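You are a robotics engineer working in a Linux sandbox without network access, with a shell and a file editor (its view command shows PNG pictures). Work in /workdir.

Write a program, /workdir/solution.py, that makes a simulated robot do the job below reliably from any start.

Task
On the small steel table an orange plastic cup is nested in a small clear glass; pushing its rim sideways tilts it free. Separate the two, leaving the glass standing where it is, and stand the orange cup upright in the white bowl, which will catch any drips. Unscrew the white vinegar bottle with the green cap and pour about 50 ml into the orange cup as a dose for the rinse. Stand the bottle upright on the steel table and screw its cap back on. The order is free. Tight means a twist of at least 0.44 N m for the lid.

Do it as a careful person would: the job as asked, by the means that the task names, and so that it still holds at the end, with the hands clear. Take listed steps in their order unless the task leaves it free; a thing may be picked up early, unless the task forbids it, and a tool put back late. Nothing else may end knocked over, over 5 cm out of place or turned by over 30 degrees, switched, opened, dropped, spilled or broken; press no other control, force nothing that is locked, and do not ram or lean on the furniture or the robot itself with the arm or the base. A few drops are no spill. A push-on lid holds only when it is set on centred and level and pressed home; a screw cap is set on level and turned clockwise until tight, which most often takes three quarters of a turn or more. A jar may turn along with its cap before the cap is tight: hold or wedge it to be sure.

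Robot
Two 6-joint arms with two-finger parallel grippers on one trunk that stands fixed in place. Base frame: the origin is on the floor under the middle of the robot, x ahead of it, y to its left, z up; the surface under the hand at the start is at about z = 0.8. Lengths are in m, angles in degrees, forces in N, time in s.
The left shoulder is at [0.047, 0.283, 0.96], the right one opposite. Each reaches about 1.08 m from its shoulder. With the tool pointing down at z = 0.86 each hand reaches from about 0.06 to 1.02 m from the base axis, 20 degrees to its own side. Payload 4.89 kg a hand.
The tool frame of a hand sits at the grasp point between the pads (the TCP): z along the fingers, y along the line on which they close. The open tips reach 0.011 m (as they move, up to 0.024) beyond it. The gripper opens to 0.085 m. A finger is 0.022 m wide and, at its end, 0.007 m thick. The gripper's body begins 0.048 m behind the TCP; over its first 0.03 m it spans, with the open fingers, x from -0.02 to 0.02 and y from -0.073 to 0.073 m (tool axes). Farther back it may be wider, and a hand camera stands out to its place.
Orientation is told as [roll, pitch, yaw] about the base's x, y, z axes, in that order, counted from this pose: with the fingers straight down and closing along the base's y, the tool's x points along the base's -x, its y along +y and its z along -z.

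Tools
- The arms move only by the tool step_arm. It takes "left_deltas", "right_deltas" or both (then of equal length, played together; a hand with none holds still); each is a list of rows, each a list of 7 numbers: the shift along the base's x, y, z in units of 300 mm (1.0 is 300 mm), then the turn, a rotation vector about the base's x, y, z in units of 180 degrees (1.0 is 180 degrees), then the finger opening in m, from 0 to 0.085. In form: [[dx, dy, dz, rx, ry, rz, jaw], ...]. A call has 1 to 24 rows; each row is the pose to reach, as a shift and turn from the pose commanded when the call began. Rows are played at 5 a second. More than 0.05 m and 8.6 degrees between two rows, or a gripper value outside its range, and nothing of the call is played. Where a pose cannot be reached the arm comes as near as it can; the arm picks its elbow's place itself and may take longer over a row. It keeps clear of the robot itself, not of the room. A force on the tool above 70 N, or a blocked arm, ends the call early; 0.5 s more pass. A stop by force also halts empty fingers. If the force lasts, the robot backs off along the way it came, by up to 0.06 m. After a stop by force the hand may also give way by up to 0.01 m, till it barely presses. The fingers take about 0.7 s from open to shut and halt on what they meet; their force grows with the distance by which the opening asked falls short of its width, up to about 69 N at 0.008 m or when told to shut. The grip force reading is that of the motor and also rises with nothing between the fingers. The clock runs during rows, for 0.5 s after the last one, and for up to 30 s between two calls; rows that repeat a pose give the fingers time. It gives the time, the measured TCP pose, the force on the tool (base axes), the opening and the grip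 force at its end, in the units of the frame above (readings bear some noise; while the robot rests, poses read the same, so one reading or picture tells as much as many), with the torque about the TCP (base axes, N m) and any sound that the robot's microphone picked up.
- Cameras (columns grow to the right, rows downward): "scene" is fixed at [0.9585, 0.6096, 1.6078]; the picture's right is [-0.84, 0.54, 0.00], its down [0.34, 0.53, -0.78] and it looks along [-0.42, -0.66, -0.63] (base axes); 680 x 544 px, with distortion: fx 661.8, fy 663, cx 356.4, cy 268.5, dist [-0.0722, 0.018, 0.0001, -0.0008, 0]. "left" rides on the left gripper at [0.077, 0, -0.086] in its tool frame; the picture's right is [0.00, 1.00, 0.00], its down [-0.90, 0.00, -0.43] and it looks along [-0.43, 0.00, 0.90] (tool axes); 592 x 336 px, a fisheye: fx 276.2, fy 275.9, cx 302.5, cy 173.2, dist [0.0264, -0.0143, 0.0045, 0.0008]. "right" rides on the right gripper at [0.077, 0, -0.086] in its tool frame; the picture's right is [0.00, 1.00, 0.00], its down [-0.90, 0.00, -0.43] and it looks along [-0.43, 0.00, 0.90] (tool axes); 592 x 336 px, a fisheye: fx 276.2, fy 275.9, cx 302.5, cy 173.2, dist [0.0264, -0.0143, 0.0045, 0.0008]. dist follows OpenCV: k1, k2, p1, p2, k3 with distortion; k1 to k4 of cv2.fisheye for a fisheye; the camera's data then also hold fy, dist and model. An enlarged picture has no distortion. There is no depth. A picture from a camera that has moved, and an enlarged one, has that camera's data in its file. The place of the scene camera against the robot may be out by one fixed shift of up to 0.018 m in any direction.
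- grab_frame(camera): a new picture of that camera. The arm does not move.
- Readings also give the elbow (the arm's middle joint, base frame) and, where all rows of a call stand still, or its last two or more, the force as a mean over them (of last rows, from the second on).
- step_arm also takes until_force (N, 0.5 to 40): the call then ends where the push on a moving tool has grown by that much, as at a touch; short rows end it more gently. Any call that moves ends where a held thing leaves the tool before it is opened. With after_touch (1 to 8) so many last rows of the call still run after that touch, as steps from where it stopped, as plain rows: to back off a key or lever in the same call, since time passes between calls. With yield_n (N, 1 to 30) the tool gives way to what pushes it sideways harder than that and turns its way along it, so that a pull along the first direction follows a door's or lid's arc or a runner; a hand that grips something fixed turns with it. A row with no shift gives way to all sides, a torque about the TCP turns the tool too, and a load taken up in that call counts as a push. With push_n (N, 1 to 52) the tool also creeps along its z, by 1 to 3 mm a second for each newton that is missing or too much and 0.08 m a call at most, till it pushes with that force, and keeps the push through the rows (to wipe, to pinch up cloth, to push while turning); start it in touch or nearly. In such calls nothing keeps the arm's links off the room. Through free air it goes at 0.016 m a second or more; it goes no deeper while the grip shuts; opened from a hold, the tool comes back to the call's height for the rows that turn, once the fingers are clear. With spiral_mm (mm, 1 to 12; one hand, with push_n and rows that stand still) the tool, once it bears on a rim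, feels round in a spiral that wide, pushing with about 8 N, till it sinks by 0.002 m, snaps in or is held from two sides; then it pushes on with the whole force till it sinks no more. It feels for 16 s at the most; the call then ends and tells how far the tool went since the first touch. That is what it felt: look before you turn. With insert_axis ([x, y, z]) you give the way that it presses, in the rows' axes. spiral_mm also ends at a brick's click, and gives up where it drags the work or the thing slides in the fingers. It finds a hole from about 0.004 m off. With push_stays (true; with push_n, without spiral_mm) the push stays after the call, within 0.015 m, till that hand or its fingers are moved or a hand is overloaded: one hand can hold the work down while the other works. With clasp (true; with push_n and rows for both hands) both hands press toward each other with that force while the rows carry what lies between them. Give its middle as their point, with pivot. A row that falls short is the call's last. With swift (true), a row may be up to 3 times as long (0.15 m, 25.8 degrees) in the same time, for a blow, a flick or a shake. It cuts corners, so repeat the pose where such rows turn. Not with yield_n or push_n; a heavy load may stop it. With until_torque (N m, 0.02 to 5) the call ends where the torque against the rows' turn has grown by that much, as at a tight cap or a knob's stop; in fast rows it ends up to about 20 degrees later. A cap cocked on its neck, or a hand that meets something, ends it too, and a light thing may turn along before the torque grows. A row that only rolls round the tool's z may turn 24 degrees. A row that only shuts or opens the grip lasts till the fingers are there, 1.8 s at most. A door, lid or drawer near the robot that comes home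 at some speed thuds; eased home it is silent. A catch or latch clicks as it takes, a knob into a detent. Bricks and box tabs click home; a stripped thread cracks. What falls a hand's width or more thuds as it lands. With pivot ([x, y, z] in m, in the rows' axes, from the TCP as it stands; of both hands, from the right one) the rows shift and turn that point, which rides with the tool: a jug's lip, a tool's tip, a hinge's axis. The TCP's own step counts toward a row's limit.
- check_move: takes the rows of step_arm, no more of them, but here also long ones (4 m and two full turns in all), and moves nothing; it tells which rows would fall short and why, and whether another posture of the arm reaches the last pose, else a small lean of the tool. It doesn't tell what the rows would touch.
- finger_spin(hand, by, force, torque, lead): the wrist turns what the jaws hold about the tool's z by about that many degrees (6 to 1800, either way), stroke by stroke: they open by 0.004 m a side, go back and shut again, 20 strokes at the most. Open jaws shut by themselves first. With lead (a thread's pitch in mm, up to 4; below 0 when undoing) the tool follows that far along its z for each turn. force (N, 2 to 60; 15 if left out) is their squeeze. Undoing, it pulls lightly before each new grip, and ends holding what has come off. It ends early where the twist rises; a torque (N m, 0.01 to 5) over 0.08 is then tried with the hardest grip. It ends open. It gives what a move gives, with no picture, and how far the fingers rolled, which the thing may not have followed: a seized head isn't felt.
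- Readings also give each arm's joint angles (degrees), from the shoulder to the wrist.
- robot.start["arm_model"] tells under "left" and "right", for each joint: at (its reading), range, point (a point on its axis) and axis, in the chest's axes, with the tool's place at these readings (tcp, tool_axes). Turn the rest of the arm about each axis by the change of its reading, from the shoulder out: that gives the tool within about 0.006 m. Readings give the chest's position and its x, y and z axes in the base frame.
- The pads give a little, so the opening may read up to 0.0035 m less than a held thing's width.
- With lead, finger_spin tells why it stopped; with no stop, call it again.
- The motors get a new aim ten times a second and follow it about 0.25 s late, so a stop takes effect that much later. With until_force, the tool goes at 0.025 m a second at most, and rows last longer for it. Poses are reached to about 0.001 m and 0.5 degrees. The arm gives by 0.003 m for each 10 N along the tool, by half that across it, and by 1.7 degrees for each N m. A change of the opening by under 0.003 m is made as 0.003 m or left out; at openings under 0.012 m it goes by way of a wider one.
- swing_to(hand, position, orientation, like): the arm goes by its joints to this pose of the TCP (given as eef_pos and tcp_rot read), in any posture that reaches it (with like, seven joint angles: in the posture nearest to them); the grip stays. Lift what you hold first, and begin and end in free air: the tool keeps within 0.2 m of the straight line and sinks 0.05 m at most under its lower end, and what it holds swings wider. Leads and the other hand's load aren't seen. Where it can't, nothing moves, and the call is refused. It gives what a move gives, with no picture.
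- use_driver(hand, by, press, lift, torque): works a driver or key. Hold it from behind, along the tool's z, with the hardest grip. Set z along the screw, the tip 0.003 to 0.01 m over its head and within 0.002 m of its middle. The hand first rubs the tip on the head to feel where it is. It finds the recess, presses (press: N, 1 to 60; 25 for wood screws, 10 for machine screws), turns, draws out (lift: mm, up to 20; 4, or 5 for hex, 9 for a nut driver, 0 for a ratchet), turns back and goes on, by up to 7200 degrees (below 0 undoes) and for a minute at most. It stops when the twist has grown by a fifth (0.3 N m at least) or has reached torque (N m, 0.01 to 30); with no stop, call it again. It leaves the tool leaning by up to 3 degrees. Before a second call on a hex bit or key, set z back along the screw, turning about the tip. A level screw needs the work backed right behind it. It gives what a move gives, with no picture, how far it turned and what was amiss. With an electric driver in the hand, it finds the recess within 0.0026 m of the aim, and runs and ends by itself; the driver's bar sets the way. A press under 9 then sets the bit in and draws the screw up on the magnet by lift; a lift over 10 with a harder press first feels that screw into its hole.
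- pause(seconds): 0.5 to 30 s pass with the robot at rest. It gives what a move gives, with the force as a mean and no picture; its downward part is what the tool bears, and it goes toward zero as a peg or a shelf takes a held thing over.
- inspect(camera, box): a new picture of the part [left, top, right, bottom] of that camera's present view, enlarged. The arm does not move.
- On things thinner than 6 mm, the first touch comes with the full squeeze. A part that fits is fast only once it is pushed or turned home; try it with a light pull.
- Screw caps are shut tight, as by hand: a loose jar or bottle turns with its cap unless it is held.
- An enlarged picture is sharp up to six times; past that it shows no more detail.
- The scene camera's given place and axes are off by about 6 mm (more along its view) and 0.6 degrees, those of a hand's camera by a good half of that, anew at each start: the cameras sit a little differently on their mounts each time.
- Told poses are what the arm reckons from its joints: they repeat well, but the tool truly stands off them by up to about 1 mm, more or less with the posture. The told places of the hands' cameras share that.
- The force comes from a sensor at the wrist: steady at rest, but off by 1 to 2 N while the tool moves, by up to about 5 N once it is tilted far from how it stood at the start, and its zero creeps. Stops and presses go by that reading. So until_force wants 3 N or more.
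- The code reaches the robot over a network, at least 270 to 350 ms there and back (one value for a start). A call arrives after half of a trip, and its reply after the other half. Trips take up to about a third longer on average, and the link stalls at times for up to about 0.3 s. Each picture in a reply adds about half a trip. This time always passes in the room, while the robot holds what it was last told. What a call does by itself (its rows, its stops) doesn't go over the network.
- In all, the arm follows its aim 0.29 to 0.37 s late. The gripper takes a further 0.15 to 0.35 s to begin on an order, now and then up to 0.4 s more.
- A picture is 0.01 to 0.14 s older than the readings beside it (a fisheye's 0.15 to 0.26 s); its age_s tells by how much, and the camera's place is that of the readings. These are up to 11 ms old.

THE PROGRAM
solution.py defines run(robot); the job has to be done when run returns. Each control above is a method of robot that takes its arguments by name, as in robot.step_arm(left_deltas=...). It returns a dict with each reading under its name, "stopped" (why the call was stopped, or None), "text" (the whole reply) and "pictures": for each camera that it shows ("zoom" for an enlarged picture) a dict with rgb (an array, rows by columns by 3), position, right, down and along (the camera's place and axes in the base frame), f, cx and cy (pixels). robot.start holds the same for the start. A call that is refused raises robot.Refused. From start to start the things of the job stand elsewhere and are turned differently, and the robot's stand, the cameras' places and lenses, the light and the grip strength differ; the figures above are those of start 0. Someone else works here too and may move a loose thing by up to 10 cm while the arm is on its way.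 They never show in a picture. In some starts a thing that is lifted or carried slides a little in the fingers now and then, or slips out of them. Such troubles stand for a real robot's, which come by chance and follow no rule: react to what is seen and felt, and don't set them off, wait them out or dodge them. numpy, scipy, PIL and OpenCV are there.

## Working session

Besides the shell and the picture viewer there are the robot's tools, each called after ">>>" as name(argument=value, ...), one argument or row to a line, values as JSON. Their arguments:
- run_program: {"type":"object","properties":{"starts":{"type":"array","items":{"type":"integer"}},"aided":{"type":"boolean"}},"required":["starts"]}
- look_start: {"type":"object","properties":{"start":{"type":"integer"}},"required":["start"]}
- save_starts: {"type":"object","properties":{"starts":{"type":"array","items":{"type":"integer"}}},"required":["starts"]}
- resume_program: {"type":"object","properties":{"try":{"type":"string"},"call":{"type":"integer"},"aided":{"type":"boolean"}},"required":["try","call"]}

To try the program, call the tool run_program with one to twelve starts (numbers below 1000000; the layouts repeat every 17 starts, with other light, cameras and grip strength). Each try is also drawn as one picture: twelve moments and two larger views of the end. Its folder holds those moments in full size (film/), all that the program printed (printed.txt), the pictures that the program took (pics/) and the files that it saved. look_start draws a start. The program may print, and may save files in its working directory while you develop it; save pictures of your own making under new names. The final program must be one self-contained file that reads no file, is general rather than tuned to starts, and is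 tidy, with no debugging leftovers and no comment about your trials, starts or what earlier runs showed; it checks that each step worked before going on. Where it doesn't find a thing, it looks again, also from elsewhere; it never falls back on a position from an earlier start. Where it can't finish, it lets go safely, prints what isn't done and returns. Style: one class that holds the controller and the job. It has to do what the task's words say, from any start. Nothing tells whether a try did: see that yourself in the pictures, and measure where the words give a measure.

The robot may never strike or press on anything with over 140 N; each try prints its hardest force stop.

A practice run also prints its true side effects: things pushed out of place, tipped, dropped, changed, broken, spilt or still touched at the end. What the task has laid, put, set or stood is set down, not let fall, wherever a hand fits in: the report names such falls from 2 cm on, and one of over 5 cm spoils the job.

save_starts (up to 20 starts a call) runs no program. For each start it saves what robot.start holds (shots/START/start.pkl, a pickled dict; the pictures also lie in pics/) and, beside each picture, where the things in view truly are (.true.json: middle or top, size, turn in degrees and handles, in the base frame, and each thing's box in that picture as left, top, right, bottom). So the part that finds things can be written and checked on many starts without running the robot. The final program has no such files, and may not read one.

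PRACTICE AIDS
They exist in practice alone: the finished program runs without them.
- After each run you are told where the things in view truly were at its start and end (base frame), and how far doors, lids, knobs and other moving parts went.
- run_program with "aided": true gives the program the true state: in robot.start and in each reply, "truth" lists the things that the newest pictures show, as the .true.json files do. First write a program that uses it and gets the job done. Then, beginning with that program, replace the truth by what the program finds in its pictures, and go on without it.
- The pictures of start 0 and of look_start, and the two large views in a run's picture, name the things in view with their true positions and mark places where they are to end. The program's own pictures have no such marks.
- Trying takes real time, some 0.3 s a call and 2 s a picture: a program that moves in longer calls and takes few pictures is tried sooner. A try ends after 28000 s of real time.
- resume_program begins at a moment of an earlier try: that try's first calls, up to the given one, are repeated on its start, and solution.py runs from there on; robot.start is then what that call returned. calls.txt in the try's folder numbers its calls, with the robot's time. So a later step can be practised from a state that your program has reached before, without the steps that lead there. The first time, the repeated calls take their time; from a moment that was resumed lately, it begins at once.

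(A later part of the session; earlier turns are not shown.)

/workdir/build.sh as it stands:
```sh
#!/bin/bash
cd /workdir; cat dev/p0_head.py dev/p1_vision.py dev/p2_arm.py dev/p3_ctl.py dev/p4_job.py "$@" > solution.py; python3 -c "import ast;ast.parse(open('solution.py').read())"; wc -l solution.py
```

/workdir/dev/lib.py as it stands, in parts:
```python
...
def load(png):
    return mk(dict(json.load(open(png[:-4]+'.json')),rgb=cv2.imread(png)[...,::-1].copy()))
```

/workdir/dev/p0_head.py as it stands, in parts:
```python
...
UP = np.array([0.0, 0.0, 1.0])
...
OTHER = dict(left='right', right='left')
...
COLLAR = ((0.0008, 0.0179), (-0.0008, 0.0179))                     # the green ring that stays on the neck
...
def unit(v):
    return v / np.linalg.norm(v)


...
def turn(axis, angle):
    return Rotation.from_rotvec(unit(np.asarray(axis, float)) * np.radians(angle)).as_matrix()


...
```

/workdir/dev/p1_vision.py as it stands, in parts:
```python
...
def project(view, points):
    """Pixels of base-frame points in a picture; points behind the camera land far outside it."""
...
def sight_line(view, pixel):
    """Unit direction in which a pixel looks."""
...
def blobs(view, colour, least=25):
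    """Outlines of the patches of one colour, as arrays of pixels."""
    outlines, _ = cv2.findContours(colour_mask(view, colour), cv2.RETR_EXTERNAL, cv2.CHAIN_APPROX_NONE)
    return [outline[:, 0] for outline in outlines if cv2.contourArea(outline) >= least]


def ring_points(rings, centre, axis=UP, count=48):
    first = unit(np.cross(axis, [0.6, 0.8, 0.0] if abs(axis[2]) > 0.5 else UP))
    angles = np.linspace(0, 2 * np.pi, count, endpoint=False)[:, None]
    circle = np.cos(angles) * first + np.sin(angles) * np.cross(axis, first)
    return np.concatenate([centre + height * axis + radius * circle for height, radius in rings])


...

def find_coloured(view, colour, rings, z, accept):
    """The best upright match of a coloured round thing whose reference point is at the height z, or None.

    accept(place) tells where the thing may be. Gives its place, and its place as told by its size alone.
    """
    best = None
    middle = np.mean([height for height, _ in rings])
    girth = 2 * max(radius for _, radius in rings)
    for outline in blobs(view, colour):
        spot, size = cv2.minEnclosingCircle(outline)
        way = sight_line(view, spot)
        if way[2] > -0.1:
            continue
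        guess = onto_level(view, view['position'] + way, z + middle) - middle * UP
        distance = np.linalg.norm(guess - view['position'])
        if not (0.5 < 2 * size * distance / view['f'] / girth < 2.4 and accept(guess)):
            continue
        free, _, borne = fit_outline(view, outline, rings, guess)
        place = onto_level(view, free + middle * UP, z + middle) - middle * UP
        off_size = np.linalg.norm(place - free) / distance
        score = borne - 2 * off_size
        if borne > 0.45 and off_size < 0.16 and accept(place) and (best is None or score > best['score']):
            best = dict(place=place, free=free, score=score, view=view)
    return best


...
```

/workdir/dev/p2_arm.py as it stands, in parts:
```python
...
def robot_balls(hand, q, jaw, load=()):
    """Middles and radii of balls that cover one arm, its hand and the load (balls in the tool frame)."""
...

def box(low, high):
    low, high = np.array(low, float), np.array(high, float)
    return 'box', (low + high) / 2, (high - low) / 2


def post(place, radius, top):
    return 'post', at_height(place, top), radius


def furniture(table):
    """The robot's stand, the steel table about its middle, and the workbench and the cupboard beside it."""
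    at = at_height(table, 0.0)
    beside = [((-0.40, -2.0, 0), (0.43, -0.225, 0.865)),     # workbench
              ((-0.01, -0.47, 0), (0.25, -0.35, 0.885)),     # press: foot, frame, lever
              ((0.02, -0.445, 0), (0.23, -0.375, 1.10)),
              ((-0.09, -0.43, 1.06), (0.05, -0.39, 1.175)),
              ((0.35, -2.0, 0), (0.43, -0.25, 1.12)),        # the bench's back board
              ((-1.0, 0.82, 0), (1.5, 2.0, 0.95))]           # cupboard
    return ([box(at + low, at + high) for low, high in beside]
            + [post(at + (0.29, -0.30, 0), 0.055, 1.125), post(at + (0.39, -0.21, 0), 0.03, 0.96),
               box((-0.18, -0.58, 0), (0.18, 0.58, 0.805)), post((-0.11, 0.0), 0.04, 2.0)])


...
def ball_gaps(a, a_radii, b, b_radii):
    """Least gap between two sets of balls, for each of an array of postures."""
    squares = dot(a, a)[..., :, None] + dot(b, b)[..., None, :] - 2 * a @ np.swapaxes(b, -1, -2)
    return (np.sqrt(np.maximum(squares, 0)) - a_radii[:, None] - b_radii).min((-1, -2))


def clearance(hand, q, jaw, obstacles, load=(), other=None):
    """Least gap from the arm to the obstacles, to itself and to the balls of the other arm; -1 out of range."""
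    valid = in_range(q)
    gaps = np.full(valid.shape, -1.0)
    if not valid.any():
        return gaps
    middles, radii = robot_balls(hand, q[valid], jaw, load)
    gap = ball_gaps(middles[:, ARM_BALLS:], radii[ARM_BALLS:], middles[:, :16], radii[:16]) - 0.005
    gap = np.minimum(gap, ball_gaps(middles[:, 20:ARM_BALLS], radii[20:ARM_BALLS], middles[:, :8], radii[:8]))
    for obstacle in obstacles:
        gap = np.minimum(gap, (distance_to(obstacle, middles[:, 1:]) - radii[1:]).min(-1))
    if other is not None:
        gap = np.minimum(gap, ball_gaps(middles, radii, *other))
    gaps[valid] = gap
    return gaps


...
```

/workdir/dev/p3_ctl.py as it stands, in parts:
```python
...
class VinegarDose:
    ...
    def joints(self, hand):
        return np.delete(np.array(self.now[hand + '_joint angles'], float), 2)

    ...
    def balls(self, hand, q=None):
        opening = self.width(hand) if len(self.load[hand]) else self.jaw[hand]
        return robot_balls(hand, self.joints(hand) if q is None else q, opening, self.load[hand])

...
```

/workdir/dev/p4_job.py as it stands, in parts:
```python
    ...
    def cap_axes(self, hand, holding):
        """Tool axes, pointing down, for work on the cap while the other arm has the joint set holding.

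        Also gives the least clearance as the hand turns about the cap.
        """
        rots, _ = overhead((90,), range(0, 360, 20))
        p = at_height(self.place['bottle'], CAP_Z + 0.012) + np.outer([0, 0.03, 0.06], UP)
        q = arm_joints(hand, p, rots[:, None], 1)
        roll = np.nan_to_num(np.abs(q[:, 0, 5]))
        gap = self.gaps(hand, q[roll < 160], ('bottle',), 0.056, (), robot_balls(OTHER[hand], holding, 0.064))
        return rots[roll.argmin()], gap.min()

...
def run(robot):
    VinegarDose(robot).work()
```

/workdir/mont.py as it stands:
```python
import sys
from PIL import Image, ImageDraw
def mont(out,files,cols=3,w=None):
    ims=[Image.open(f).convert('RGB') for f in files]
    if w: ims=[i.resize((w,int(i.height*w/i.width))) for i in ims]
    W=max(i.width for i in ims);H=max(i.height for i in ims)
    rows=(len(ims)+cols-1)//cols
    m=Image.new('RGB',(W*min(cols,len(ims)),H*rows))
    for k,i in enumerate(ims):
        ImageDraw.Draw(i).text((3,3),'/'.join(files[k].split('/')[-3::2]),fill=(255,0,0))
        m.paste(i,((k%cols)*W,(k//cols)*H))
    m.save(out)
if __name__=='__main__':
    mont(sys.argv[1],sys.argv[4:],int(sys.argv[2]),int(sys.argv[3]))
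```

```bash
cd /workdir && cat dev/p9_log.py dev/mock.py dev/lib.py dev/base.py; ls runs; ls runs/010_start0 runs/010_start0/pics | head -150
```

```text
# ---- dev logging
import time as _time, traceback as _tb
np.set_printoptions(precision=4, suppress=True, linewidth=220)
_N = dict(bottle='cleaning vinegar bottle', cup='dosing cup', bowl='breakfast bowl', mug='breakfast cup', cap='lid', glass='small glass')
_T0=_time.time()
class Logged(VinegarDose):
    def __init__(s, robot):
        s.truth = {}; s.n = 0; s.depth = 0; s.upd(robot.start); super().__init__(robot)
    def upd(s, r):
        for t in r.get('truth', []):
            if t['name'] == 'lid' and t['centre'][2] > 1.05 and t['size'][0] > 0.04 or t['name'] == 'lid' and abs(t['size'][0] - 0.036) > 0.002: continue
            old = s.truth.get(t['name'])
            if old is not None and 'centre' in t and t['name'] in (_N['bowl'], _N['glass'], _N['mug']) and apart(old['centre'], t['centre']) > 0.003:
                s.say('!! moved', t['name'], old['centre'], t['centre'])
            s.truth[t['name']] = t; t['n'] = s.n
    def say(s, *a): print(f"[{s.n} {getattr(s,'now',{}).get('time',0):.0f} r{_time.time()-_T0:.0f}]" + ' ' * s.depth, *a, flush=True)
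    def call(s, control, **k):
        r = super().call(control, **k); s.n += 1; s.upd(r)
        if r.get('stopped') or r.get('heard'): s.say('  stop:', str(r.get('stopped'))[:150], '| heard:', r.get('heard'))
        if control in ('finger_spin', 'check_move') or 'spiral_mm' in k: s.say('  ', control, r['text'][:330].replace('\n', ' ; '), '| rolled', r.get('fingers rolled'))
        return r
    def tr(s, name):
        t = s.truth.get(_N[name])
        return None if t is None or t['n'] < s.n - 1 else t
    def sight(s, view, name, within=None):
        f = super().sight(view, name, within)
        if s.n:
            t = s.truth.get(_N[name])
            s.say('  see', name, view['camera'], within, 'none' if f is None else f"{f['place']} sc {f['score']:.2f} dz {1000*(f['free'][2]-f['place'][2]):.1f}" + ('' if t is None else f" err {np.round((f['place']-t['centre'])[:2]*1000,1)}"))
        return f
    def check_hold(s, hand, name):
        r = super().check_hold(hand, name); o, a = s.held[name]; p, R = s.pose(hand); t = s.tr(name)
        c = p + R @ (o + dict(cup=-0.035, bottle=0.104, cap=0)[name] * a)
        s.say('  hold', name, r, f'w {s.width(hand):.4f}', np.round(o * 1000, 1), np.round(a, 3), f'tilt {np.degrees(np.arccos((R@a)[2])):.1f}',
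              '' if t is None else f"err {np.round((c-t['centre'])*1000,1)} true tilt {t['tilt']}")
        return r
    def fit_camera(s, camera, sightings, known=None):
        r = super().fit_camera(camera, sightings, known); s.say('  camera', camera, np.round(s.error[camera] * 1000, 1), f'miss {r*1000:.2f}'); return r
    def plan_cup(s):
        s.say('  table', s.table, s.truth.get('ware table', {}).get('top')); return super().plan_cup()
    def gauge(s):
        r = super().gauge(); s.say(f"  tilt {s.tilt:.1f} ml {r[0]:.1f} fz {s.now[s.holder+'_contact_force'][2]}"); return r
def _wrap(name):
    def f(s, *a, **k):
        s.say(name, *[x for x in a if isinstance(x, str)]); s.depth += 1
        try: return getattr(super(Logged, s), name)(*a, **k)
        except Exception as e: s.say('raised', repr(e)[:160]); raise
        finally: s.depth -= 1
    setattr(Logged, name, f)
for _n in 'get_bearings calibrate locate survey stand_cup reach_cup free_cup take_bottle unscrew bring_bottle pour return_bottle seat_cap line_up_cap tighten leave_bottle flip_wrist recover give_up fetch_cap move_bottle'.split():
    if hasattr(VinegarDose, _n): _wrap(_n)
def run(robot):
    job = Logged(robot)
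    try: job.work()
    except Exception as e: print('CRASH', repr(e), [(f.name, f.lineno) for f in _tb.extract_tb(e.__traceback__) if f.name != 'f'])
    print('.' * 1500)
    print('END', job.to_do, f'poured {job.poured:.1f} t {job.now["time"]:.0f} calls {job.n} cpu {_time.process_time():.0f}')
# kinematic mock: true places instead of pictures
import sys,pickle,json,time,traceback
for f in('p0_head','p1_vision','p2_arm'): exec(open(f'/workdir/dev/{f}.py').read())
exec(open('/workdir/dev/p3_ctl.py').read()+open('/workdir/dev/p4_job.py').read())
np.set_printoptions(precision=3,suppress=True,linewidth=200)
def layout(S):
    st=pickle.load(open(f'/workdir/shots/{S}/start.pkl','rb')); T={}
    for c in('scene','left','right'):
        for t in json.load(open(f'/workdir/shots/{S}/pics/000_{c}.true.json'))['things']: T.setdefault(t['name'],np.array(t.get('centre',t.get('top',[0,0,0])),float))
    P=dict(bottle=at_height(T['cleaning vinegar bottle'],CAP_Z),cup=at_height(T['dosing cup'],NESTED_RIM_Z),bowl=at_height(T['breakfast bowl'],BOWL_RIM[0]))
    if 'breakfast cup' in T: P['mug']=at_height(T['breakfast cup'],MUG_RIM[0])
    return st,T['ware table'],P
class Bot:
    class Refused(Exception): pass
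    def __init__(s,st):
        s.start=st; s.r={k:v for k,v in st.items() if k!='pictures'}; s.rows=0; s.calls=0; s.cmd={}; s.job=None; s.mingap={}
        for h in HANDS: s.cmd[h]=(np.array(st[h+'_eef_pos']),Rotation.from_euler('xyz',st[h+'_tcp_rot'],degrees=True).as_matrix()@TOOL_DOWN)
    def put(s,h,p,R,wrist=None):
        w=wrist or (1 if s.r[h+'_joint angles'][5]>0 else -1); q=arm_joints(h,p,R,w)
        if not np.isfinite(q).all() or (q<JOINT_LOW-5).any() or (q>JOINT_HIGH+5).any(): raise Exception(f'mock: {h} out of range {q} at {p}')
        s.cmd[h]=(p,R); s.r=dict(s.r); s.r[h+'_eef_pos']=list(p); s.r[h+'_tcp_rot']=list(Rotation.from_matrix(R@TOOL_DOWN).as_euler('xyz',degrees=True)); s.r[h+'_joint angles']=list(np.insert(q,2,0))
    def done(s,dt,**k):
        s.calls+=1; s.r=dict(s.r,time=s.r['time']+dt+0.85,stopped=None,text=''); s.r.update(k); return s.r
    def step_arm(s,left_deltas=None,right_deltas=None,**k):
        h='left' if left_deltas else 'right'; rows=np.array(left_deltas or right_deltas); assert 0<len(rows)<=24; p0,R0=s.cmd[h]; prev=np.zeros(7)
        for r in rows:
            assert np.linalg.norm(r[:3]-prev[:3])*0.3<=0.05,'row too long'
            assert np.degrees((Rotation.from_rotvec(r[3:6]*np.pi)*Rotation.from_rotvec(prev[3:6]*np.pi).inv()).magnitude())<=8.6,'turn too big'
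            prev=r; s.put(h,p0+r[:3]*0.3,Rotation.from_rotvec(r[3:6]*np.pi).as_matrix()@R0)
        j=rows[-1,6]; s.r[h+'_width']={0.057:0.061,0.054:0.0635}.get(round(j,4),0.0347 if j<0.034 else j); s.rows+=len(rows)
        return s.done(len(rows)*0.2)
    def pause(s,seconds): return s.done(seconds)
    def swing_to(s,hand,position,orientation,like):
        s.put(hand,np.array(position),Rotation.from_euler('xyz',orientation,degrees=True).as_matrix()@TOOL_DOWN,1 if like[5]>0 else -1); return s.done(4)
    def finger_spin(s,hand,by,**k):
        s.r[hand+'_width']=0.0347 if by<0 else 0.052; return s.done(20,text='come off torque asked')
class Mock(VinegarDose):
    def __init__(s,bot,tab,P): super().__init__(bot); s.P=P; s.tab=tab; s.vol=0; s.log=[]
    def picture(s,camera,middle=None,radius=None): s.robot.done(0); return s.camera_at(camera)
    def sight(s,view,name,within=None):
        if name not in s.P: return None
        p=s.P[name] if name!='cup' or 'glass' not in s.place else at_height(s.P['bowl'],STOOD_RIM_Z)
        if name=='bottle' and s.cap!='on': p=at_height(p,0.985)
        if within and apart(p,s.place[name])>within: return None
        return dict(place=p,free=p,score=1,view=view)
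    def seen_in_hand(s,hand,colour,rings,origin,axis,radius): return origin,axis
    def feel(s,hand,p,force=6,speed=0.02):
        if force==7: s.line(hand,s.aim[hand][0]-0.015*UP); return True
        return super().feel(hand,p,force,speed)
    def gauge(s):
        s.vol=min(60,s.vol+max(0,s.tilt-95)*3); return s.vol,s.now['time']
    def plan_cup(s):
        r=super().plan_cup(); s.log.append(f'cup:{r[0][0]} lean {np.degrees(np.arccos(-r[1][2,2])):.0f}'); return r
    def plan_bottle(s):
        t=time.time(); r=super().plan_bottle()
        if r: s.log.append(f'bot:{r[0][0]} w{r[1]} az {np.degrees(np.arctan2(r[2][1,2],r[2][0,2])):.0f} dip {-np.degrees(np.arcsin(r[2][2,2])):.0f} ({time.time()-t:.1f}s)')
        return r
    def bring_bottle(s):
        v=super().bring_bottle(); u=s.tipping[1]; s.log.append(f'to {s.tipping[0]} az {np.degrees(np.arctan2(u[1,2],u[0,2])):.0f}'); return v
def trial(S,seed=None,verbose=False):
    st,tab,P=layout(S); global find_table; find_table=lambda v:tab
    what=''
    if seed is not None:
        g=np.random.default_rng(seed); R=dict(bottle=0.033,cup=0.036,bowl=0.064,mug=0.05)
        while True:
            n=['bottle','cup','bowl'][g.integers(3)]; p=P[n]+heading(g.uniform(0,360))*g.uniform(0.05,0.1)
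            if (np.abs(p-tab)[:2]<TABLE_HALF-R[n]).all() and all(apart(p,P[m])>R[n]+R[m]+0.02 for m in P if m!=n): break
        P[n]=p; what=n
    bot=Bot(st); m=Mock(bot,tab,P); t=time.time(); res='ok'
    try: m.work()
    except Exception as e:
        res='FAIL '+str(e)[:90]+' @ '+'>'.join(f.name for f in traceback.extract_tb(e.__traceback__)[2:5])
        if verbose: traceback.print_exc()
    print(S,seed,what,'B',P['bottle'][:2],'W',P['bowl'][:2],'C',P['cup'][:2],res,'|',' '.join(m.log),f'| t {bot.r["time"]:.0f} calls {bot.calls} cpu {time.time()-t:.0f}',flush=True)
    return res=='ok'
if __name__=='__main__':
    a=sys.argv[1:]
    if a[0]=='r':
        print(sum(trial(k%17,k) for k in range(int(a[1]),int(a[2]))))
    elif a[0]=='v': trial(int(a[1])%17,int(a[1]) if len(a)>2 else None,True)
    else:
        for S in a: trial(int(S))
import sys,pickle,json,time,glob
for f in('p0_head','p1_vision','p2_arm'): exec(open(f'/workdir/dev/{f}.py').read())
np.set_printoptions(precision=4,suppress=True,linewidth=200)
def mk(p):
    ax=np.stack([p['right'],p['down'],p['along']],1); return dict(p,axes=ax,position=np.array(p['position']),told=(np.array(p['position']),ax))
def load(png):
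    return mk(dict(json.load(open(png[:-4]+'.json')),rgb=cv2.imread(png)[...,::-1].copy()))
import numpy as np, cv2
from scipy.spatial.transform import Rotation as Rot
np.set_printoptions(precision=4,suppress=True,linewidth=200)
R0=np.diag([-1.,1,-1])
def rv(axis,deg):
    a=np.array(axis,float); return Rot.from_rotvec(a/np.linalg.norm(a)*np.radians(deg)).as_matrix()
def down(yaw): return rv([0,0,1],yaw)@R0
def side(az,pitch=0,camup=True):
    z=np.array([np.cos(np.radians(az))*np.cos(np.radians(pitch)),np.sin(np.radians(az))*np.cos(np.radians(pitch)),-np.sin(np.radians(pitch))])
    x=np.array([0,0,1.])-z*z[2]; x/=np.linalg.norm(x)
    if not camup: x=-x
    return np.c_[x,np.cross(z,x),z]
def rpy(R): return list(Rot.from_matrix(R@R0.T).as_euler('xyz',degrees=True))
class B:
    def __init__(s,robot):
        s.rb=robot; s.r=robot.start; s.jaw={h:(0.085 if s.r[h+'_width']>0.083 else 0.0) for h in('left','right')}
        s.truth={}; s.upd(s.r)
    def upd(s,r):
        if 'left_eef_pos' in r: s.r=r
        for t in r.get('truth',[]): s.truth[t['name']]=t
        if r.get('stopped'): print('  STOPPED',r['stopped'].split(';')[0][:130])
        return r
    def T(s,n): return np.array(s.truth[n]['centre'])
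    def pose(s,h): return np.array(s.r[h+'_eef_pos']), Rot.from_euler('xyz',s.r[h+'_tcp_rot'],degrees=True).as_matrix()@R0
    def go(s,h,p=None,R=None,jaw=None,v=0.04,w=7,hold=0,n=1,**kw):
        p0,Ra=s.pose(h)
        p=p0 if p is None else np.array(p,float); R=Ra if R is None else R
        if jaw is not None: s.jaw[h]=jaw
        d=p-p0; r=Rot.from_matrix(R@Ra.T).as_rotvec()
        n=max(n,int(np.ceil(max(np.linalg.norm(d)/v,np.degrees(np.linalg.norm(r))/w))))
        done=0
        while done<n:
            k=min(24-hold,n-done)
            rows=[[*(d*i/n/0.3),*(r*i/n/np.pi),s.jaw[h]] for i in range(1,k+1)]
            done+=k
            if done==n: rows+=[rows[-1]]*hold
            x=s.upd(s.rb.step_arm(**{h+'_deltas':[[float(a) for a in q] for q in rows]},**kw))
            if x['stopped']: break
        return x
    def by(s,h,d,**kw): return s.go(h,s.pose(h)[0]+np.array(d),**kw)
    def grip(s,h,w): return s.go(h,jaw=w,hold=1)
    def weigh(s,h,t=1.5):
        r=s.upd(s.rb.pause(seconds=t)); return np.array(r[h+'_mean force'])
    def show(s,h,tag=''):
        r=s.r; print(tag,'t',r['time'],h,r[h+'_eef_pos'],r[h+'_tcp_rot'],'F',r.get(h+'_mean force',r[h+'_contact_force']),'T',r[h+'_ft_torque'],'w',r[h+'_width'],r[h+'_finger_force'],[ (k,v) for k,v in r.items() if not k.startswith(('left','right','chest')) and not k.startswith('stopped') and k not in('text','time','truth','pictures','stopped')])
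    def tell(s,*names):
        for n in names:
            t=s.truth[n]; print('    ',n,t['centre'],'yaw',t['yaw'],'tilt',t['tilt'],{k:v for k,v in t.items() if k not in('name','centre','yaw','tilt','size','box')})
    def zoom(s,p,size=0.08,cam='scene'):
        c=s.rb.start['pictures']['scene'] if cam=='scene' and 'scene' in s.rb.start['pictures'] else s.rb.grab_frame(camera=cam)['pictures'][cam]
        d=np.array(p)-c['position']; z=d@c['along']; u=c['cx']+c['f']*(d@c['right'])/z; v=c['cy']+c['f']*(d@c['down'])/z; k=size*c['f']/z
        H,W=c['rgb'].shape[:2]
        return s.upd(s.rb.inspect(camera=cam,box=[int(max(0,u-k)),int(max(0,v-k)),int(min(W,u+k)),int(min(H,v+k))]))
    def swing(s,h,p,R,like=None):
        kw={} if like is None else {'like':[float(a) for a in like]}
        return s.upd(s.rb.swing_to(hand=h,position=[float(a) for a in p],orientation=[float(a) for a in rpy(R)],**kw))
MIR=np.diag([1.,-1,1]); Z=np.array([0,0,1.])
def ik(h,p,R,sign):
    p=np.array(p,float)
    if h=='left': p=MIR@p; R=MIR@R@MIR
    tz=R[:,2]; v=p-0.242*tz-[0.06,-0.42,0.96]
    r=np.hypot(v[0],v[1])
    if r<0.14: return None
    psi=np.arctan2(v[1],v[0])-np.arcsin(0.134/r)
    u=np.array([np.cos(psi),np.sin(psi),0]); n=np.cross(Z,u)
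    q6=sign*np.arccos(np.clip(tz@n,-1,1)); d=np.cross(tz,n)/np.sin(q6)
    w=v-0.1*d; a,bb=w@u,w[2]; c=(a*a+bb*bb-0.425**2-0.392**2)/(2*0.425*0.392)
    if abs(c)>1: return None
    q4=np.arccos(c); q2=np.arctan2(a,bb)-np.arctan2(0.392*np.sin(q4),0.425+0.392*c)
    q5=(np.degrees(q2+q4-np.arctan2(d@u,d[2]))+90+76)%360-76
    q7=np.arctan2(np.cross(-d,R[:,0])@tz,-d@R[:,0])
    return np.array([*np.degrees([psi,q2,0,q4]),q5,*np.degrees([q6,q7])])
def pourpose(lip,alpha,theta,az,pitch,gz=0.11):
    e=np.array([np.cos(np.radians(alpha)),np.sin(np.radians(alpha)),0]); Rt=rv(np.cross(Z,e),theta)
    return lip+Rt@(-0.0125*e-(0.208-gz)*Z), Rt@side(az,pitch)
002_start0
003_start0
004_start0
005_start0
006_start0
007_start0
008_start0
009_start0
010_start0
010_start1
010_start2
011_start1
012_start1
013_start1
014_start1
runs/010_start0:
calls.txt
film
film.png
pics
printed.txt
solution.py

runs/010_start0/pics:
000_left.json
000_left.png
000_right.json
000_right.png
000_scene.json
000_scene.png
004_zoom.json
004_zoom.png
006_zoom.json
006_zoom.png
009_zoom.json
009_zoom.png
011_zoom.json
011_zoom.png
014_zoom.json
014_zoom.png
016_zoom.json
016_zoom.png
019_scene.json
019_scene.png
022_zoom.json
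022_zoom.png
024_zoom.json
024_zoom.png
027_zoom.json
027_zoom.png
033_zoom.json
033_zoom.png
035_scene.json
035_scene.png
037_zoom.json
037_zoom.png
039_zoom.json
039_zoom.png
043_zoom.json
043_zoom.png
047_zoom.json
047_zoom.png
048_scene.json
048_scene.png
059_zoom.json
059_zoom.png
061_zoom.json
061_zoom.png
064_zoom.json
064_zoom.png
069_zoom.json
069_zoom.png
077_zoom.json
077_zoom.png
078_zoom.json
078_zoom.png
082_scene.json
082_scene.png
084_zoom.json
084_zoom.png
```

```bash
cd /workdir && grep -v '^\.\.\.' runs/010_start0/printed.txt | cut -c1-260; cat runs/010_start0/calls.txt | cut -c1-160 | tail -40; nproc; free -g
```

```text
[0 0 r0] get_bearings
[1 4 r7]  calibrate right
[1 4 r7]   locate right bottle
[3 7 r15]      see bottle right 0.02 [0.5927 0.0348 1.    ] sc 0.99 dz 0.9 err [-0.3  1.8]
[5 9 r21]     see bottle right 0.02 [0.5933 0.0351 1.    ] sc 0.99 dz 0.9 err [0.3 2.1]
[7 12 r29]     see bottle right 0.02 [0.5943 0.0349 1.    ] sc 0.99 dz 1.1 err [1.3 1.9]
[9 16 r36]     see bottle right 0.02 [0.5951 0.0323 1.    ] sc 0.98 dz 1.2 err [ 2.1 -0.7]
[11 20 r46]     see bottle right 0.02 [0.593  0.0298 1.    ] sc 0.98 dz 1.1 err [-0.  -3.2]
[11 20 r46]     camera right [-1.8 -1.2  1.1  0.1 -2.5 -1.6] miss 0.15
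[11 20 r46]     see bottle right 0.03 [0.5927 0.0325 1.    ] sc 0.99 dz -0.4 err [-0.3 -0.5]
[11 20 r46]  locate right bowl
[13 23 r54]     see bowl right 0.02 [0.4258 0.1313 0.853 ] sc 0.79 dz 0.0 err [-0.2 -0.7]
[15 29 r66]    see bottle scene 0.045 [0.605  0.0213 1.    ] sc 1.00 dz -0.5 err [ 12.  -11.7]
[15 29 r66]    see bowl scene 0.045 [0.4357 0.1223 0.853 ] sc 0.64 dz 0.0 err [ 9.7 -9.7]
[15 29 r66]    camera scene [11.4  1.8  5.4 -0.4  4.2  2. ] miss 1.06
[15 29 r66]    see cup scene None [0.74  0.161 0.878] sc 0.84 dz 0.0 err [0. 1.]
[15 29 r66]    see mug scene None [0.862 0.083 0.875] sc 0.89 dz 0.0 err [  2. -12.]
[15 29 r66] stand_cup
[15 29 r66]  reach_cup
[15 29 r66]     table [0.61  0.045 0.8  ] [0.6, 0.03, 0.8]
[17 34 r79]     see cup left 0.02 [0.7396 0.1614 0.878 ] sc 0.78 dz 0.0 err [-0.4  1.4]
[19 37 r85]     see cup left 0.02 [0.74  0.161 0.878] sc 0.73 dz 0.0 err [0. 1.]
[21 40 r94]     see cup left 0.02 [0.7404 0.1606 0.878 ] sc 0.59 dz 0.0 err [0.4 0.6]
[21 40 r94]  free_cup left
[26 50 r119]     hold cup True w 0.0612 [-0.6 -0.5 -2.5] [-0.003  0.    -1.   ] tilt 0.2 err [-0.1  0.1 -0.5] true tilt 0
[27 50 r123]    see bowl scene None none
[27 50 r123]    see bottle scene None [0.594  0.0327 1.    ] sc 0.63 dz -23.4 err [ 1.  -0.3]
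[29 56 r137]    see bowl left 0.02 [0.424 0.134 0.853] sc 0.36 dz 0.0 err [-2.  2.]
[30 56 r140]    hold cup True w 0.0612 [-0.6 -0.5 -2.5] [-0.003  0.    -1.   ] tilt 0.0 err [-0.5 -0.9 -0.4] true tilt 0
[32 63 r154]    stop: stopped in row 18 (left hand): the force on the tool changed by as much as was asked; the commanded pose now lies on the row's line, as far along as t | heard: None
[33 63 r157]    hold cup False w 0.0612 [-0.6 -0.5 -2.5] [-0.003  0.    -1.   ] tilt 0.1 err [ 0.  -0.3  0.1] true tilt 0
[36 68 r166]    see cup left 0.02 [0.4244 0.1353 0.874 ] sc 0.73 dz 0.0 err [0.4 1.3]
[36 68 r166] take_bottle
[37 68 r168]    see bottle scene None [0.5934 0.0317 1.    ] sc 0.98 dz -6.2 err [ 0.4 -1.3]
[37 68 r168]    see bowl scene None none
[37 68 r168]    see cup scene None [0.424 0.131 0.874] sc 0.50 dz 0.0 err [ 0. -3.]
[37 68 r170]  flip_wrist left
[44 91 r196]    see bottle right 0.02 [0.5925 0.0323 1.    ] sc 0.99 dz -0.7 err [-0.5 -0.7]
[46 94 r200]    see bottle right 0.02 [0.5926 0.0325 1.    ] sc 0.99 dz -0.5 err [-0.4 -0.5]
[48 98 r207]    see bottle right 0.02 [0.5926 0.0324 1.    ] sc 0.99 dz -0.5 err [-0.4 -0.6]
[50 102 r211] unscrew
[52 104 r216]    see bottle right 0.02 [0.5932 0.0313 1.    ] sc 0.99 dz -0.9 err [ 0.2 -1.7]
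[56 135 r271]    stop: it has come off its thread and is still held | heard: None
[56 135 r271]     finger_spin time: 135.1 ; left_eef_pos: [0.5923, 0.0317, 0.9106] ; left_tcp_rot: [4.3, 85.4, -165.6] ; left_contact_force: [-5.2, 2.3, 1.5] ; left_ft_torque: [-0.1, 0.21, -0.53] ; left_width: 0.0651 ; left_finger_force: 69.4 ; left_joint angl
[58 138 r281]    hold cap True w 0.0357 [-1.1  0.7 14. ] [ 0.034 -0.002 -0.999] tilt 2.3 err [-298.5  301.2  -67.9] true tilt 0
[59 138 r285]    hold bottle True w 0.0651 [-107.9   -0.1  -22.1] [0.997 0.002 0.083] tilt 9.3 err [-14.3  -2.9   3.3] true tilt 0
[59 138 r285] pour
[59 138 r285]  bring_bottle
[62 147 r307]     see cup scene None [0.424 0.131 0.874] sc 0.83 dz 0.0 err [ 0. -3.]
[62 147 r307]     see bowl scene None [0.43  0.131 0.853] sc 0.63 dz 0.0 err [ 4. -1.]
[64 150 r316]     hold bottle True w 0.0651 [-107.4    0.4  -22.8] [0.996 0.002 0.088] tilt 9.5 err [-14.3  -3.8   3.3] true tilt 0
[64 150 r316]   raised RuntimeError('there is no room to pour')
[64 150 r316]  raised RuntimeError('there is no room to pour')
CRASH RuntimeError('there is no room to pour') [('run', 1476), ('work', 1410), ('pour', 1295), ('bring_bottle', 1272)]
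END ['pour the dose', 'stand the bottle up and screw its cap tight'] poured 0.0 t 150 calls 64 cpu 9
25 50.5 s step_arm
26 50.8 s inspect
27 51.5 s grab_frame
28 56.2 s step_arm
29 56.5 s inspect
30 57.0 s inspect
31 58.8 s step_arm
32 63.3 s step_arm
33 63.7 s inspect
34 65.9 s step_arm
35 68.4 s step_arm
36 68.8 s inspect
37 69.3 s grab_frame
38 75.2 s step_arm
39 79.0 s swing_to
40 80.3 s pause
41 85.5 s step_arm
42 87.0 s step_arm
43 91.1 s step_arm
44 91.4 s inspect
45 93.7 s step_arm
46 94.0 s inspect
47 98.4 s step_arm
48 98.7 s inspect
49 100.6 s step_arm
50 102.3 s step_arm
51 103.9 s step_arm
52 104.2 s inspect
53 105.9 s step_arm
54 107.8 s step_arm
55 110.7 s step_arm
56 135.1 s finger_spin
57 138.2 s step_arm
58 138.5 s inspect
59 139.4 s inspect
60 144.8 s step_arm
61 147.2 s step_arm
62 147.6 s grab_frame
63 150.3 s step_arm
64 150.7 s inspect
2
               total        used        free      shared  buff/cache   available
Mem:               3           0           3           0           0           3
Swap:              0           0           0
```

```bash
cd /workdir && python3 mont.py /tmp/m.png 3 560 runs/010_start0/pics/077_zoom.png runs/010_start0/pics/078_zoom.png runs/010_start0/pics/084_zoom.png runs/010_start2/pics/077_zoom.png runs/010_start2/pics/078_zoom.png runs/010_start0/pics/033_zoom.png; ls runs/010_start2/pics | grep png | tail -20; python3 -c "
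import cv2;print(cv2.imread('runs/010_start0/pics/077_zoom.png').shape)"
```

```text
059_zoom.png
061_zoom.png
064_zoom.png
069_zoom.png
077_zoom.png
078_zoom.png
082_scene.png
084_zoom.png
087_zoom.png
090_zoom.png
093_zoom.png
094_zoom.png
096_zoom.png
098_zoom.png
100_zoom.png
102_zoom.png
105_zoom.png
107_zoom.png
109_zoom.png
111_zoom.png
(592, 592, 3)
```

View /tmp/m.png

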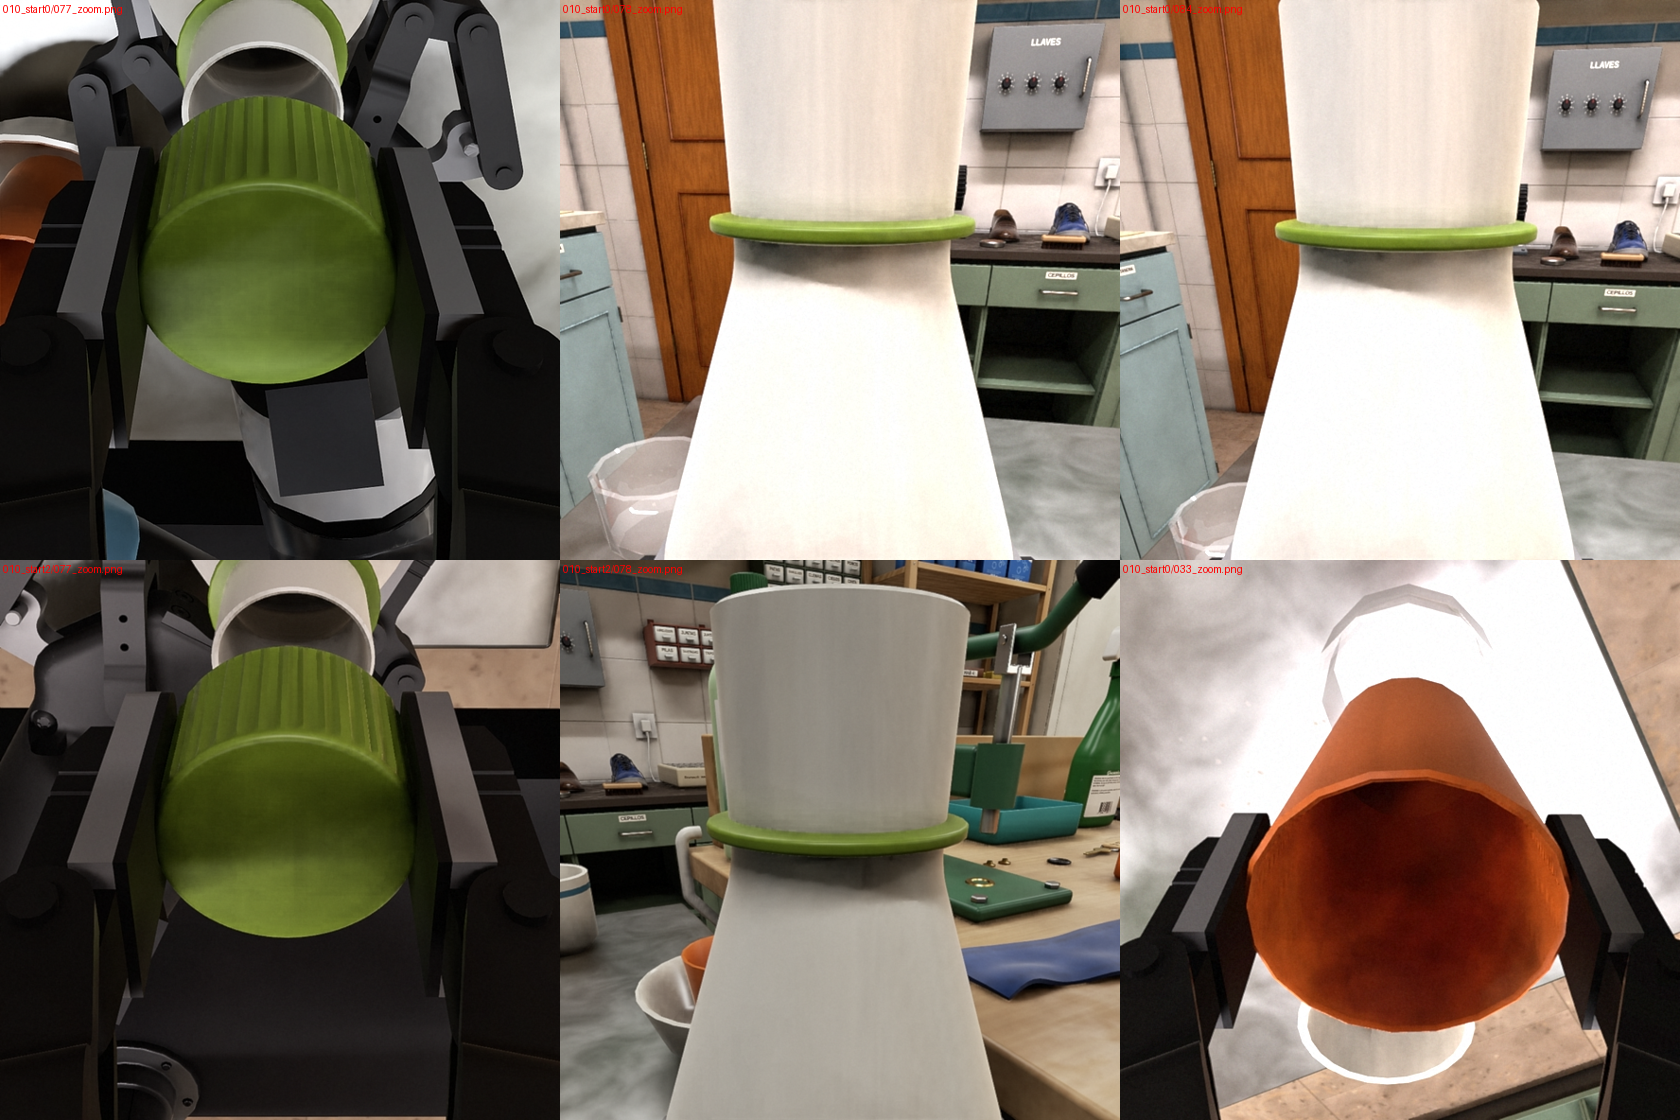

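```bash
cd /workdir && python3 - <<'EOF'
import re
def sub(f,a,b,n=1):
    s=open(f).read(); assert s.count(a)>=1,(f,a); s=s.replace(a,b) if n==0 else s.replace(a,b,n); open(f,'w').write(s)
sub('dev/p1_vision.py','def find_coloured(','''def fit_collar(view, outline, centre, axis, hinge):
    """As fit_outline, for the collar seen from the side: its ends give its place, and its sag gives its lean."""
    left, right = outline[:, 0].min(), outline[:, 0].max()
    columns = np.round(left + np.linspace(0.03, 0.97, 48) * (right - left))
    runs = [outline[outline[:, 0] == column, 1] for column in columns]
    middles = np.array([(run.min() + run.max()) / 2 for run in runs])
    pixel = np.linalg.norm(centre - view['position']) / view['f']

    def placed(x):
        return centre + x[:3] * 0.01, turn(hinge, x[3] * 10) @ axis

    def gaps(x):
        middle, up = placed(x)
        ends = project(view, ring_points(COLLAR, middle, up, 120))[:, 0]
        front = unit(np.cross(np.cross(up, view['position'] - middle), up))
        angles = np.radians(np.linspace(-80, 80, 41))[:, None]
        arc = project(view, middle + 0.0172 * (np.cos(angles) * front + np.sin(angles) * np.cross(up, front)))
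        arc = arc[np.argsort(arc[:, 0])]
        return np.append(middles - np.interp(columns, *arc.T), [left - ends.min(), right - ends.max()] * 8)

    x = least_squares(lambda x: np.append(gaps(x), x * 0.1), np.zeros(4), loss='soft_l1').x
    return (*placed(x), float((np.abs(gaps(x)) < 0.0004 / pixel).mean()))


def find_coloured(''')
sub('dev/p2_arm.py','def box(low, high):','''def padded(middles, radii):
    """An arm's balls with the extra room that the robot keeps between its upper arm and its other arm."""
    return middles, radii + 0.045 * (np.arange(len(radii)) < 10)


def box(low, high):''')
sub('dev/p2_arm.py','ball_gaps(middles, radii, *other)','ball_gaps(*padded(middles, radii), *other)')
sub('dev/p2_arm.py','box((-0.18, -0.58, 0), (0.18, 0.58, 0.805)), post((-0.11, 0.0), 0.04, 2.0)','box((-0.195, -0.595, 0), (0.195, 0.595, 0.82)), post((-0.11, 0.0), 0.06, 2.0)')
sub('dev/p3_ctl.py','return robot_balls(hand, self.joints(hand) if q is None else q, opening, self.load[hand])','return padded(*robot_balls(hand, self.joints(hand) if q is None else q, opening, self.load[hand]))')
sub('dev/p4_job.py','robot_balls(OTHER[hand], holding, 0.064))','padded(*robot_balls(OTHER[hand], holding, 0.064)))')
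EOF
cat > /tmp/t1.py <<'EOF'
exec(open('/workdir/dev/lib.py').read())
for f in ['010_start0/pics/078','010_start0/pics/084','010_start2/pics/078','010_start2/pics/084','010_start2/pics/087','010_start2/pics/093','010_start2/pics/094']:
    v=load(f'/workdir/runs/{f}_zoom.png')
    # tool frame from camera
    ax=v['axes']; y=ax[:,0]
    out=[]
    for o in blobs(v,'green',150):
        w=np.ptp(o[:,0]); 
        if w<150: continue
        spot=(o.min(0)+o.max(0))/2; d=0.0358*v['f']/w; c=v['position']+sight_line(v,spot)*d
        a=UP if abs(y[2])<0.2 else unit(np.cross(y,ax[:,2]))
        c2,a2,b=fit_collar(v,o,c,a,y); out.append((w,c2,a2,b))
    print(f,out)
EOF
python3 /tmp/t1.py; grep -v '^\.\.\.' runs/010_start2/printed.txt | cut -c1-200 | tail -32
```

```text
010_start0/pics/078 [(np.int32(278), array([0.5919, 0.0318, 0.9886]), array([-0.0106, -0.0019,  0.9999]), 1.0)]
010_start0/pics/084 [(np.int32(274), array([0.5921, 0.0319, 1.0185]), array([-0.0171, -0.0031,  0.9998]), 0.984375)]
010_start2/pics/078 [(np.int32(389), array([ 0.3378, -0.1007,  0.9859]), array([ 0.0768, -0.0448,  0.996 ]), 0.84375)]
010_start2/pics/084 [(np.int32(226), array([ 0.3683, -0.1174,  1.0099]), array([ 0.0854, -0.0497,  0.9951]), 0.78125)]
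010_start2/pics/087 [(np.int32(264), array([ 0.5928, -0.0827,  1.0755]), array([-0.3326,  0.001 ,  0.9431]), 0.90625)]
010_start2/pics/093 [(np.int32(309), array([ 0.5792, -0.1366,  0.9817]), array([-0.3058, -0.6551,  0.6909]), 0.84375)]
010_start2/pics/094 []
[58 143 r277]    stop: it has come off its thread and is still held | heard: None
[58 143 r277]     finger_spin time: 143.2 ; left_eef_pos: [0.3608, -0.108, 0.9101] ; left_tcp_rot: [2.5, 84.9, 152.3] ; left_contact_force: [1.3, 0.5, 1.2] ; left_ft_torque: [0.05, 0.15, -0.09] ; left
[60 146 r288]    hold cap True w 0.0357 [-2.7 -0.5 12.9] [ 0.038  0.    -0.999] tilt 2.2 err [-2.5  0.2 -1.3] true tilt 0
[61 146 r293]    hold bottle True w 0.0655 [-112.1   22.2  -13.6] [0.998 0.004 0.06 ] tilt 8.6 err [-19.5 -14.6  -1.4] true tilt 0
[61 146 r293] pour
[61 146 r293]  bring_bottle
[64 156 r315]     see cup scene None [ 0.59  -0.167  0.874] sc 0.78 dz 0.0 err [-1.  1.]
[64 156 r315]     see bowl scene None [ 0.592 -0.169  0.853] sc 0.76 dz 0.0 err [0. 0.]
[66 159 r324]     hold bottle True w 0.0655 [-108.1    0.3  -54.5] [0.969 0.004 0.246] tilt 19.3 err [-27.1  15.4   1.9] true tilt 0
[68 165 r344]     hold bottle True w 0.0655 [-108.2    0.1  -54.1] [0.969 0.004 0.246] tilt 0.3 err [-28.7  -0.2  -9.2] true tilt 19
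[71 174 r362]     see cup right 0.015 [ 0.5898 -0.1678  0.874 ] sc 0.70 dz 0.0 err [-1.1  0.2]
[73 178 r373]    hold bottle False w 0.0655 [-108.2    0.1  -54.1] [0.969 0.004 0.246] tilt 43.9 err [-29.6   6.   -6.9] true tilt 47
[74 178 r376]    see cup right 0.008 [ 0.5898 -0.1678  0.874 ] sc 0.67 dz 0.0 err [-1.1  0.2]
[74 178 r376]    tilt 44.0 ml 0.0 fz -0.5
[76 181 r380]    see cup right 0.008 [ 0.5903 -0.1674  0.874 ] sc 0.70 dz 0.0 err [-0.7  0.6]
[76 181 r380]    tilt 47.0 ml 0.0 fz -0.8
[78 182 r385]    see cup right 0.008 [ 0.5903 -0.1674  0.874 ] sc 0.71 dz 0.0 err [-0.7  0.6]
[78 182 r385]    tilt 50.0 ml 0.0 fz -1.0
[80 184 r390]    see cup right 0.008 [ 0.5903 -0.1674  0.874 ] sc 0.71 dz 0.0 err [-0.7  0.6]
[80 184 r390]    tilt 53.0 ml 0.0 fz -1.0
[82 186 r394]    see cup right 0.008 [ 0.5903 -0.1674  0.874 ] sc 0.71 dz 0.0 err [-0.7  0.6]
[82 186 r394]    tilt 56.0 ml 0.0 fz -0.6
[84 188 r402]    see cup right 0.008 [ 0.5903 -0.1674  0.874 ] sc 0.69 dz 0.0 err [-0.7  0.6]
[84 188 r402]    tilt 58.9 ml 0.0 fz -0.8
[86 190 r410]    see cup right 0.008 [ 0.5898 -0.1678  0.874 ] sc 0.68 dz 0.0 err [-1.1  0.2]
[86 190 r410]    tilt 61.7 ml 0.0 fz -0.3
[88 192 r419]    see cup right 0.008 [ 0.5894 -0.16    0.874 ] sc 0.61 dz 0.0 err [-0.6  4. ]
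[88 192 r419]    tilt 64.2 ml 0.0 fz 5.1
[90 193 r430]    see cup right 0.008 none
[90 193 r430]  raised RuntimeError('the cup has been moved')
CRASH RuntimeError('the cup has been moved') [('run', 1476), ('work', 1410), ('pour', 1309), ('gauge', 1464), ('gauge', 1290)]
END ['pour the dose', 'stand the bottle up and screw its cap tight'] poured 0.0 t 193 calls 90 cpu 11
```

```bash
cd /workdir && grep -n "def fit_collar\|def padded" dev/*.py && cat > /tmp/t2.py <<'EOF'
exec(open('/workdir/dev/lib.py').read())
ims=[]
for f in ['010_start0/pics/078','010_start2/pics/078','010_start2/pics/084','010_start2/pics/087']:
    v=load(f'/workdir/runs/{f}_zoom.png')
    im=v['rgb'].copy()
    for o in blobs(v,'green',150):
        im[o[:,1],o[:,0]]=(255,0,255)
    print(im.shape, v['f'], v['cx'], v['cy'])
    cv2.imwrite(f'/tmp/c{len(ims)}.png',im[...,::-1]); ims.append(1)
EOF
python3 /tmp/t2.py; python3 mont.py /tmp/m.png 2 800 /tmp/c0.png /tmp/c1.png /tmp/c2.png /tmp/c3.png
```

```text
dev/p1_vision.py:117:def fit_collar(view, outline, centre, axis, hinge):
dev/p2_arm.py:95:def padded(middles, radii):
(592, 592, 3) 537.3 291.6 495.7
(592, 592, 3) 534.6 290.1 495.1
(592, 592, 3) 527.8 84.5 519.2
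(592, 592, 3) 514.8 284.8 473.2
```

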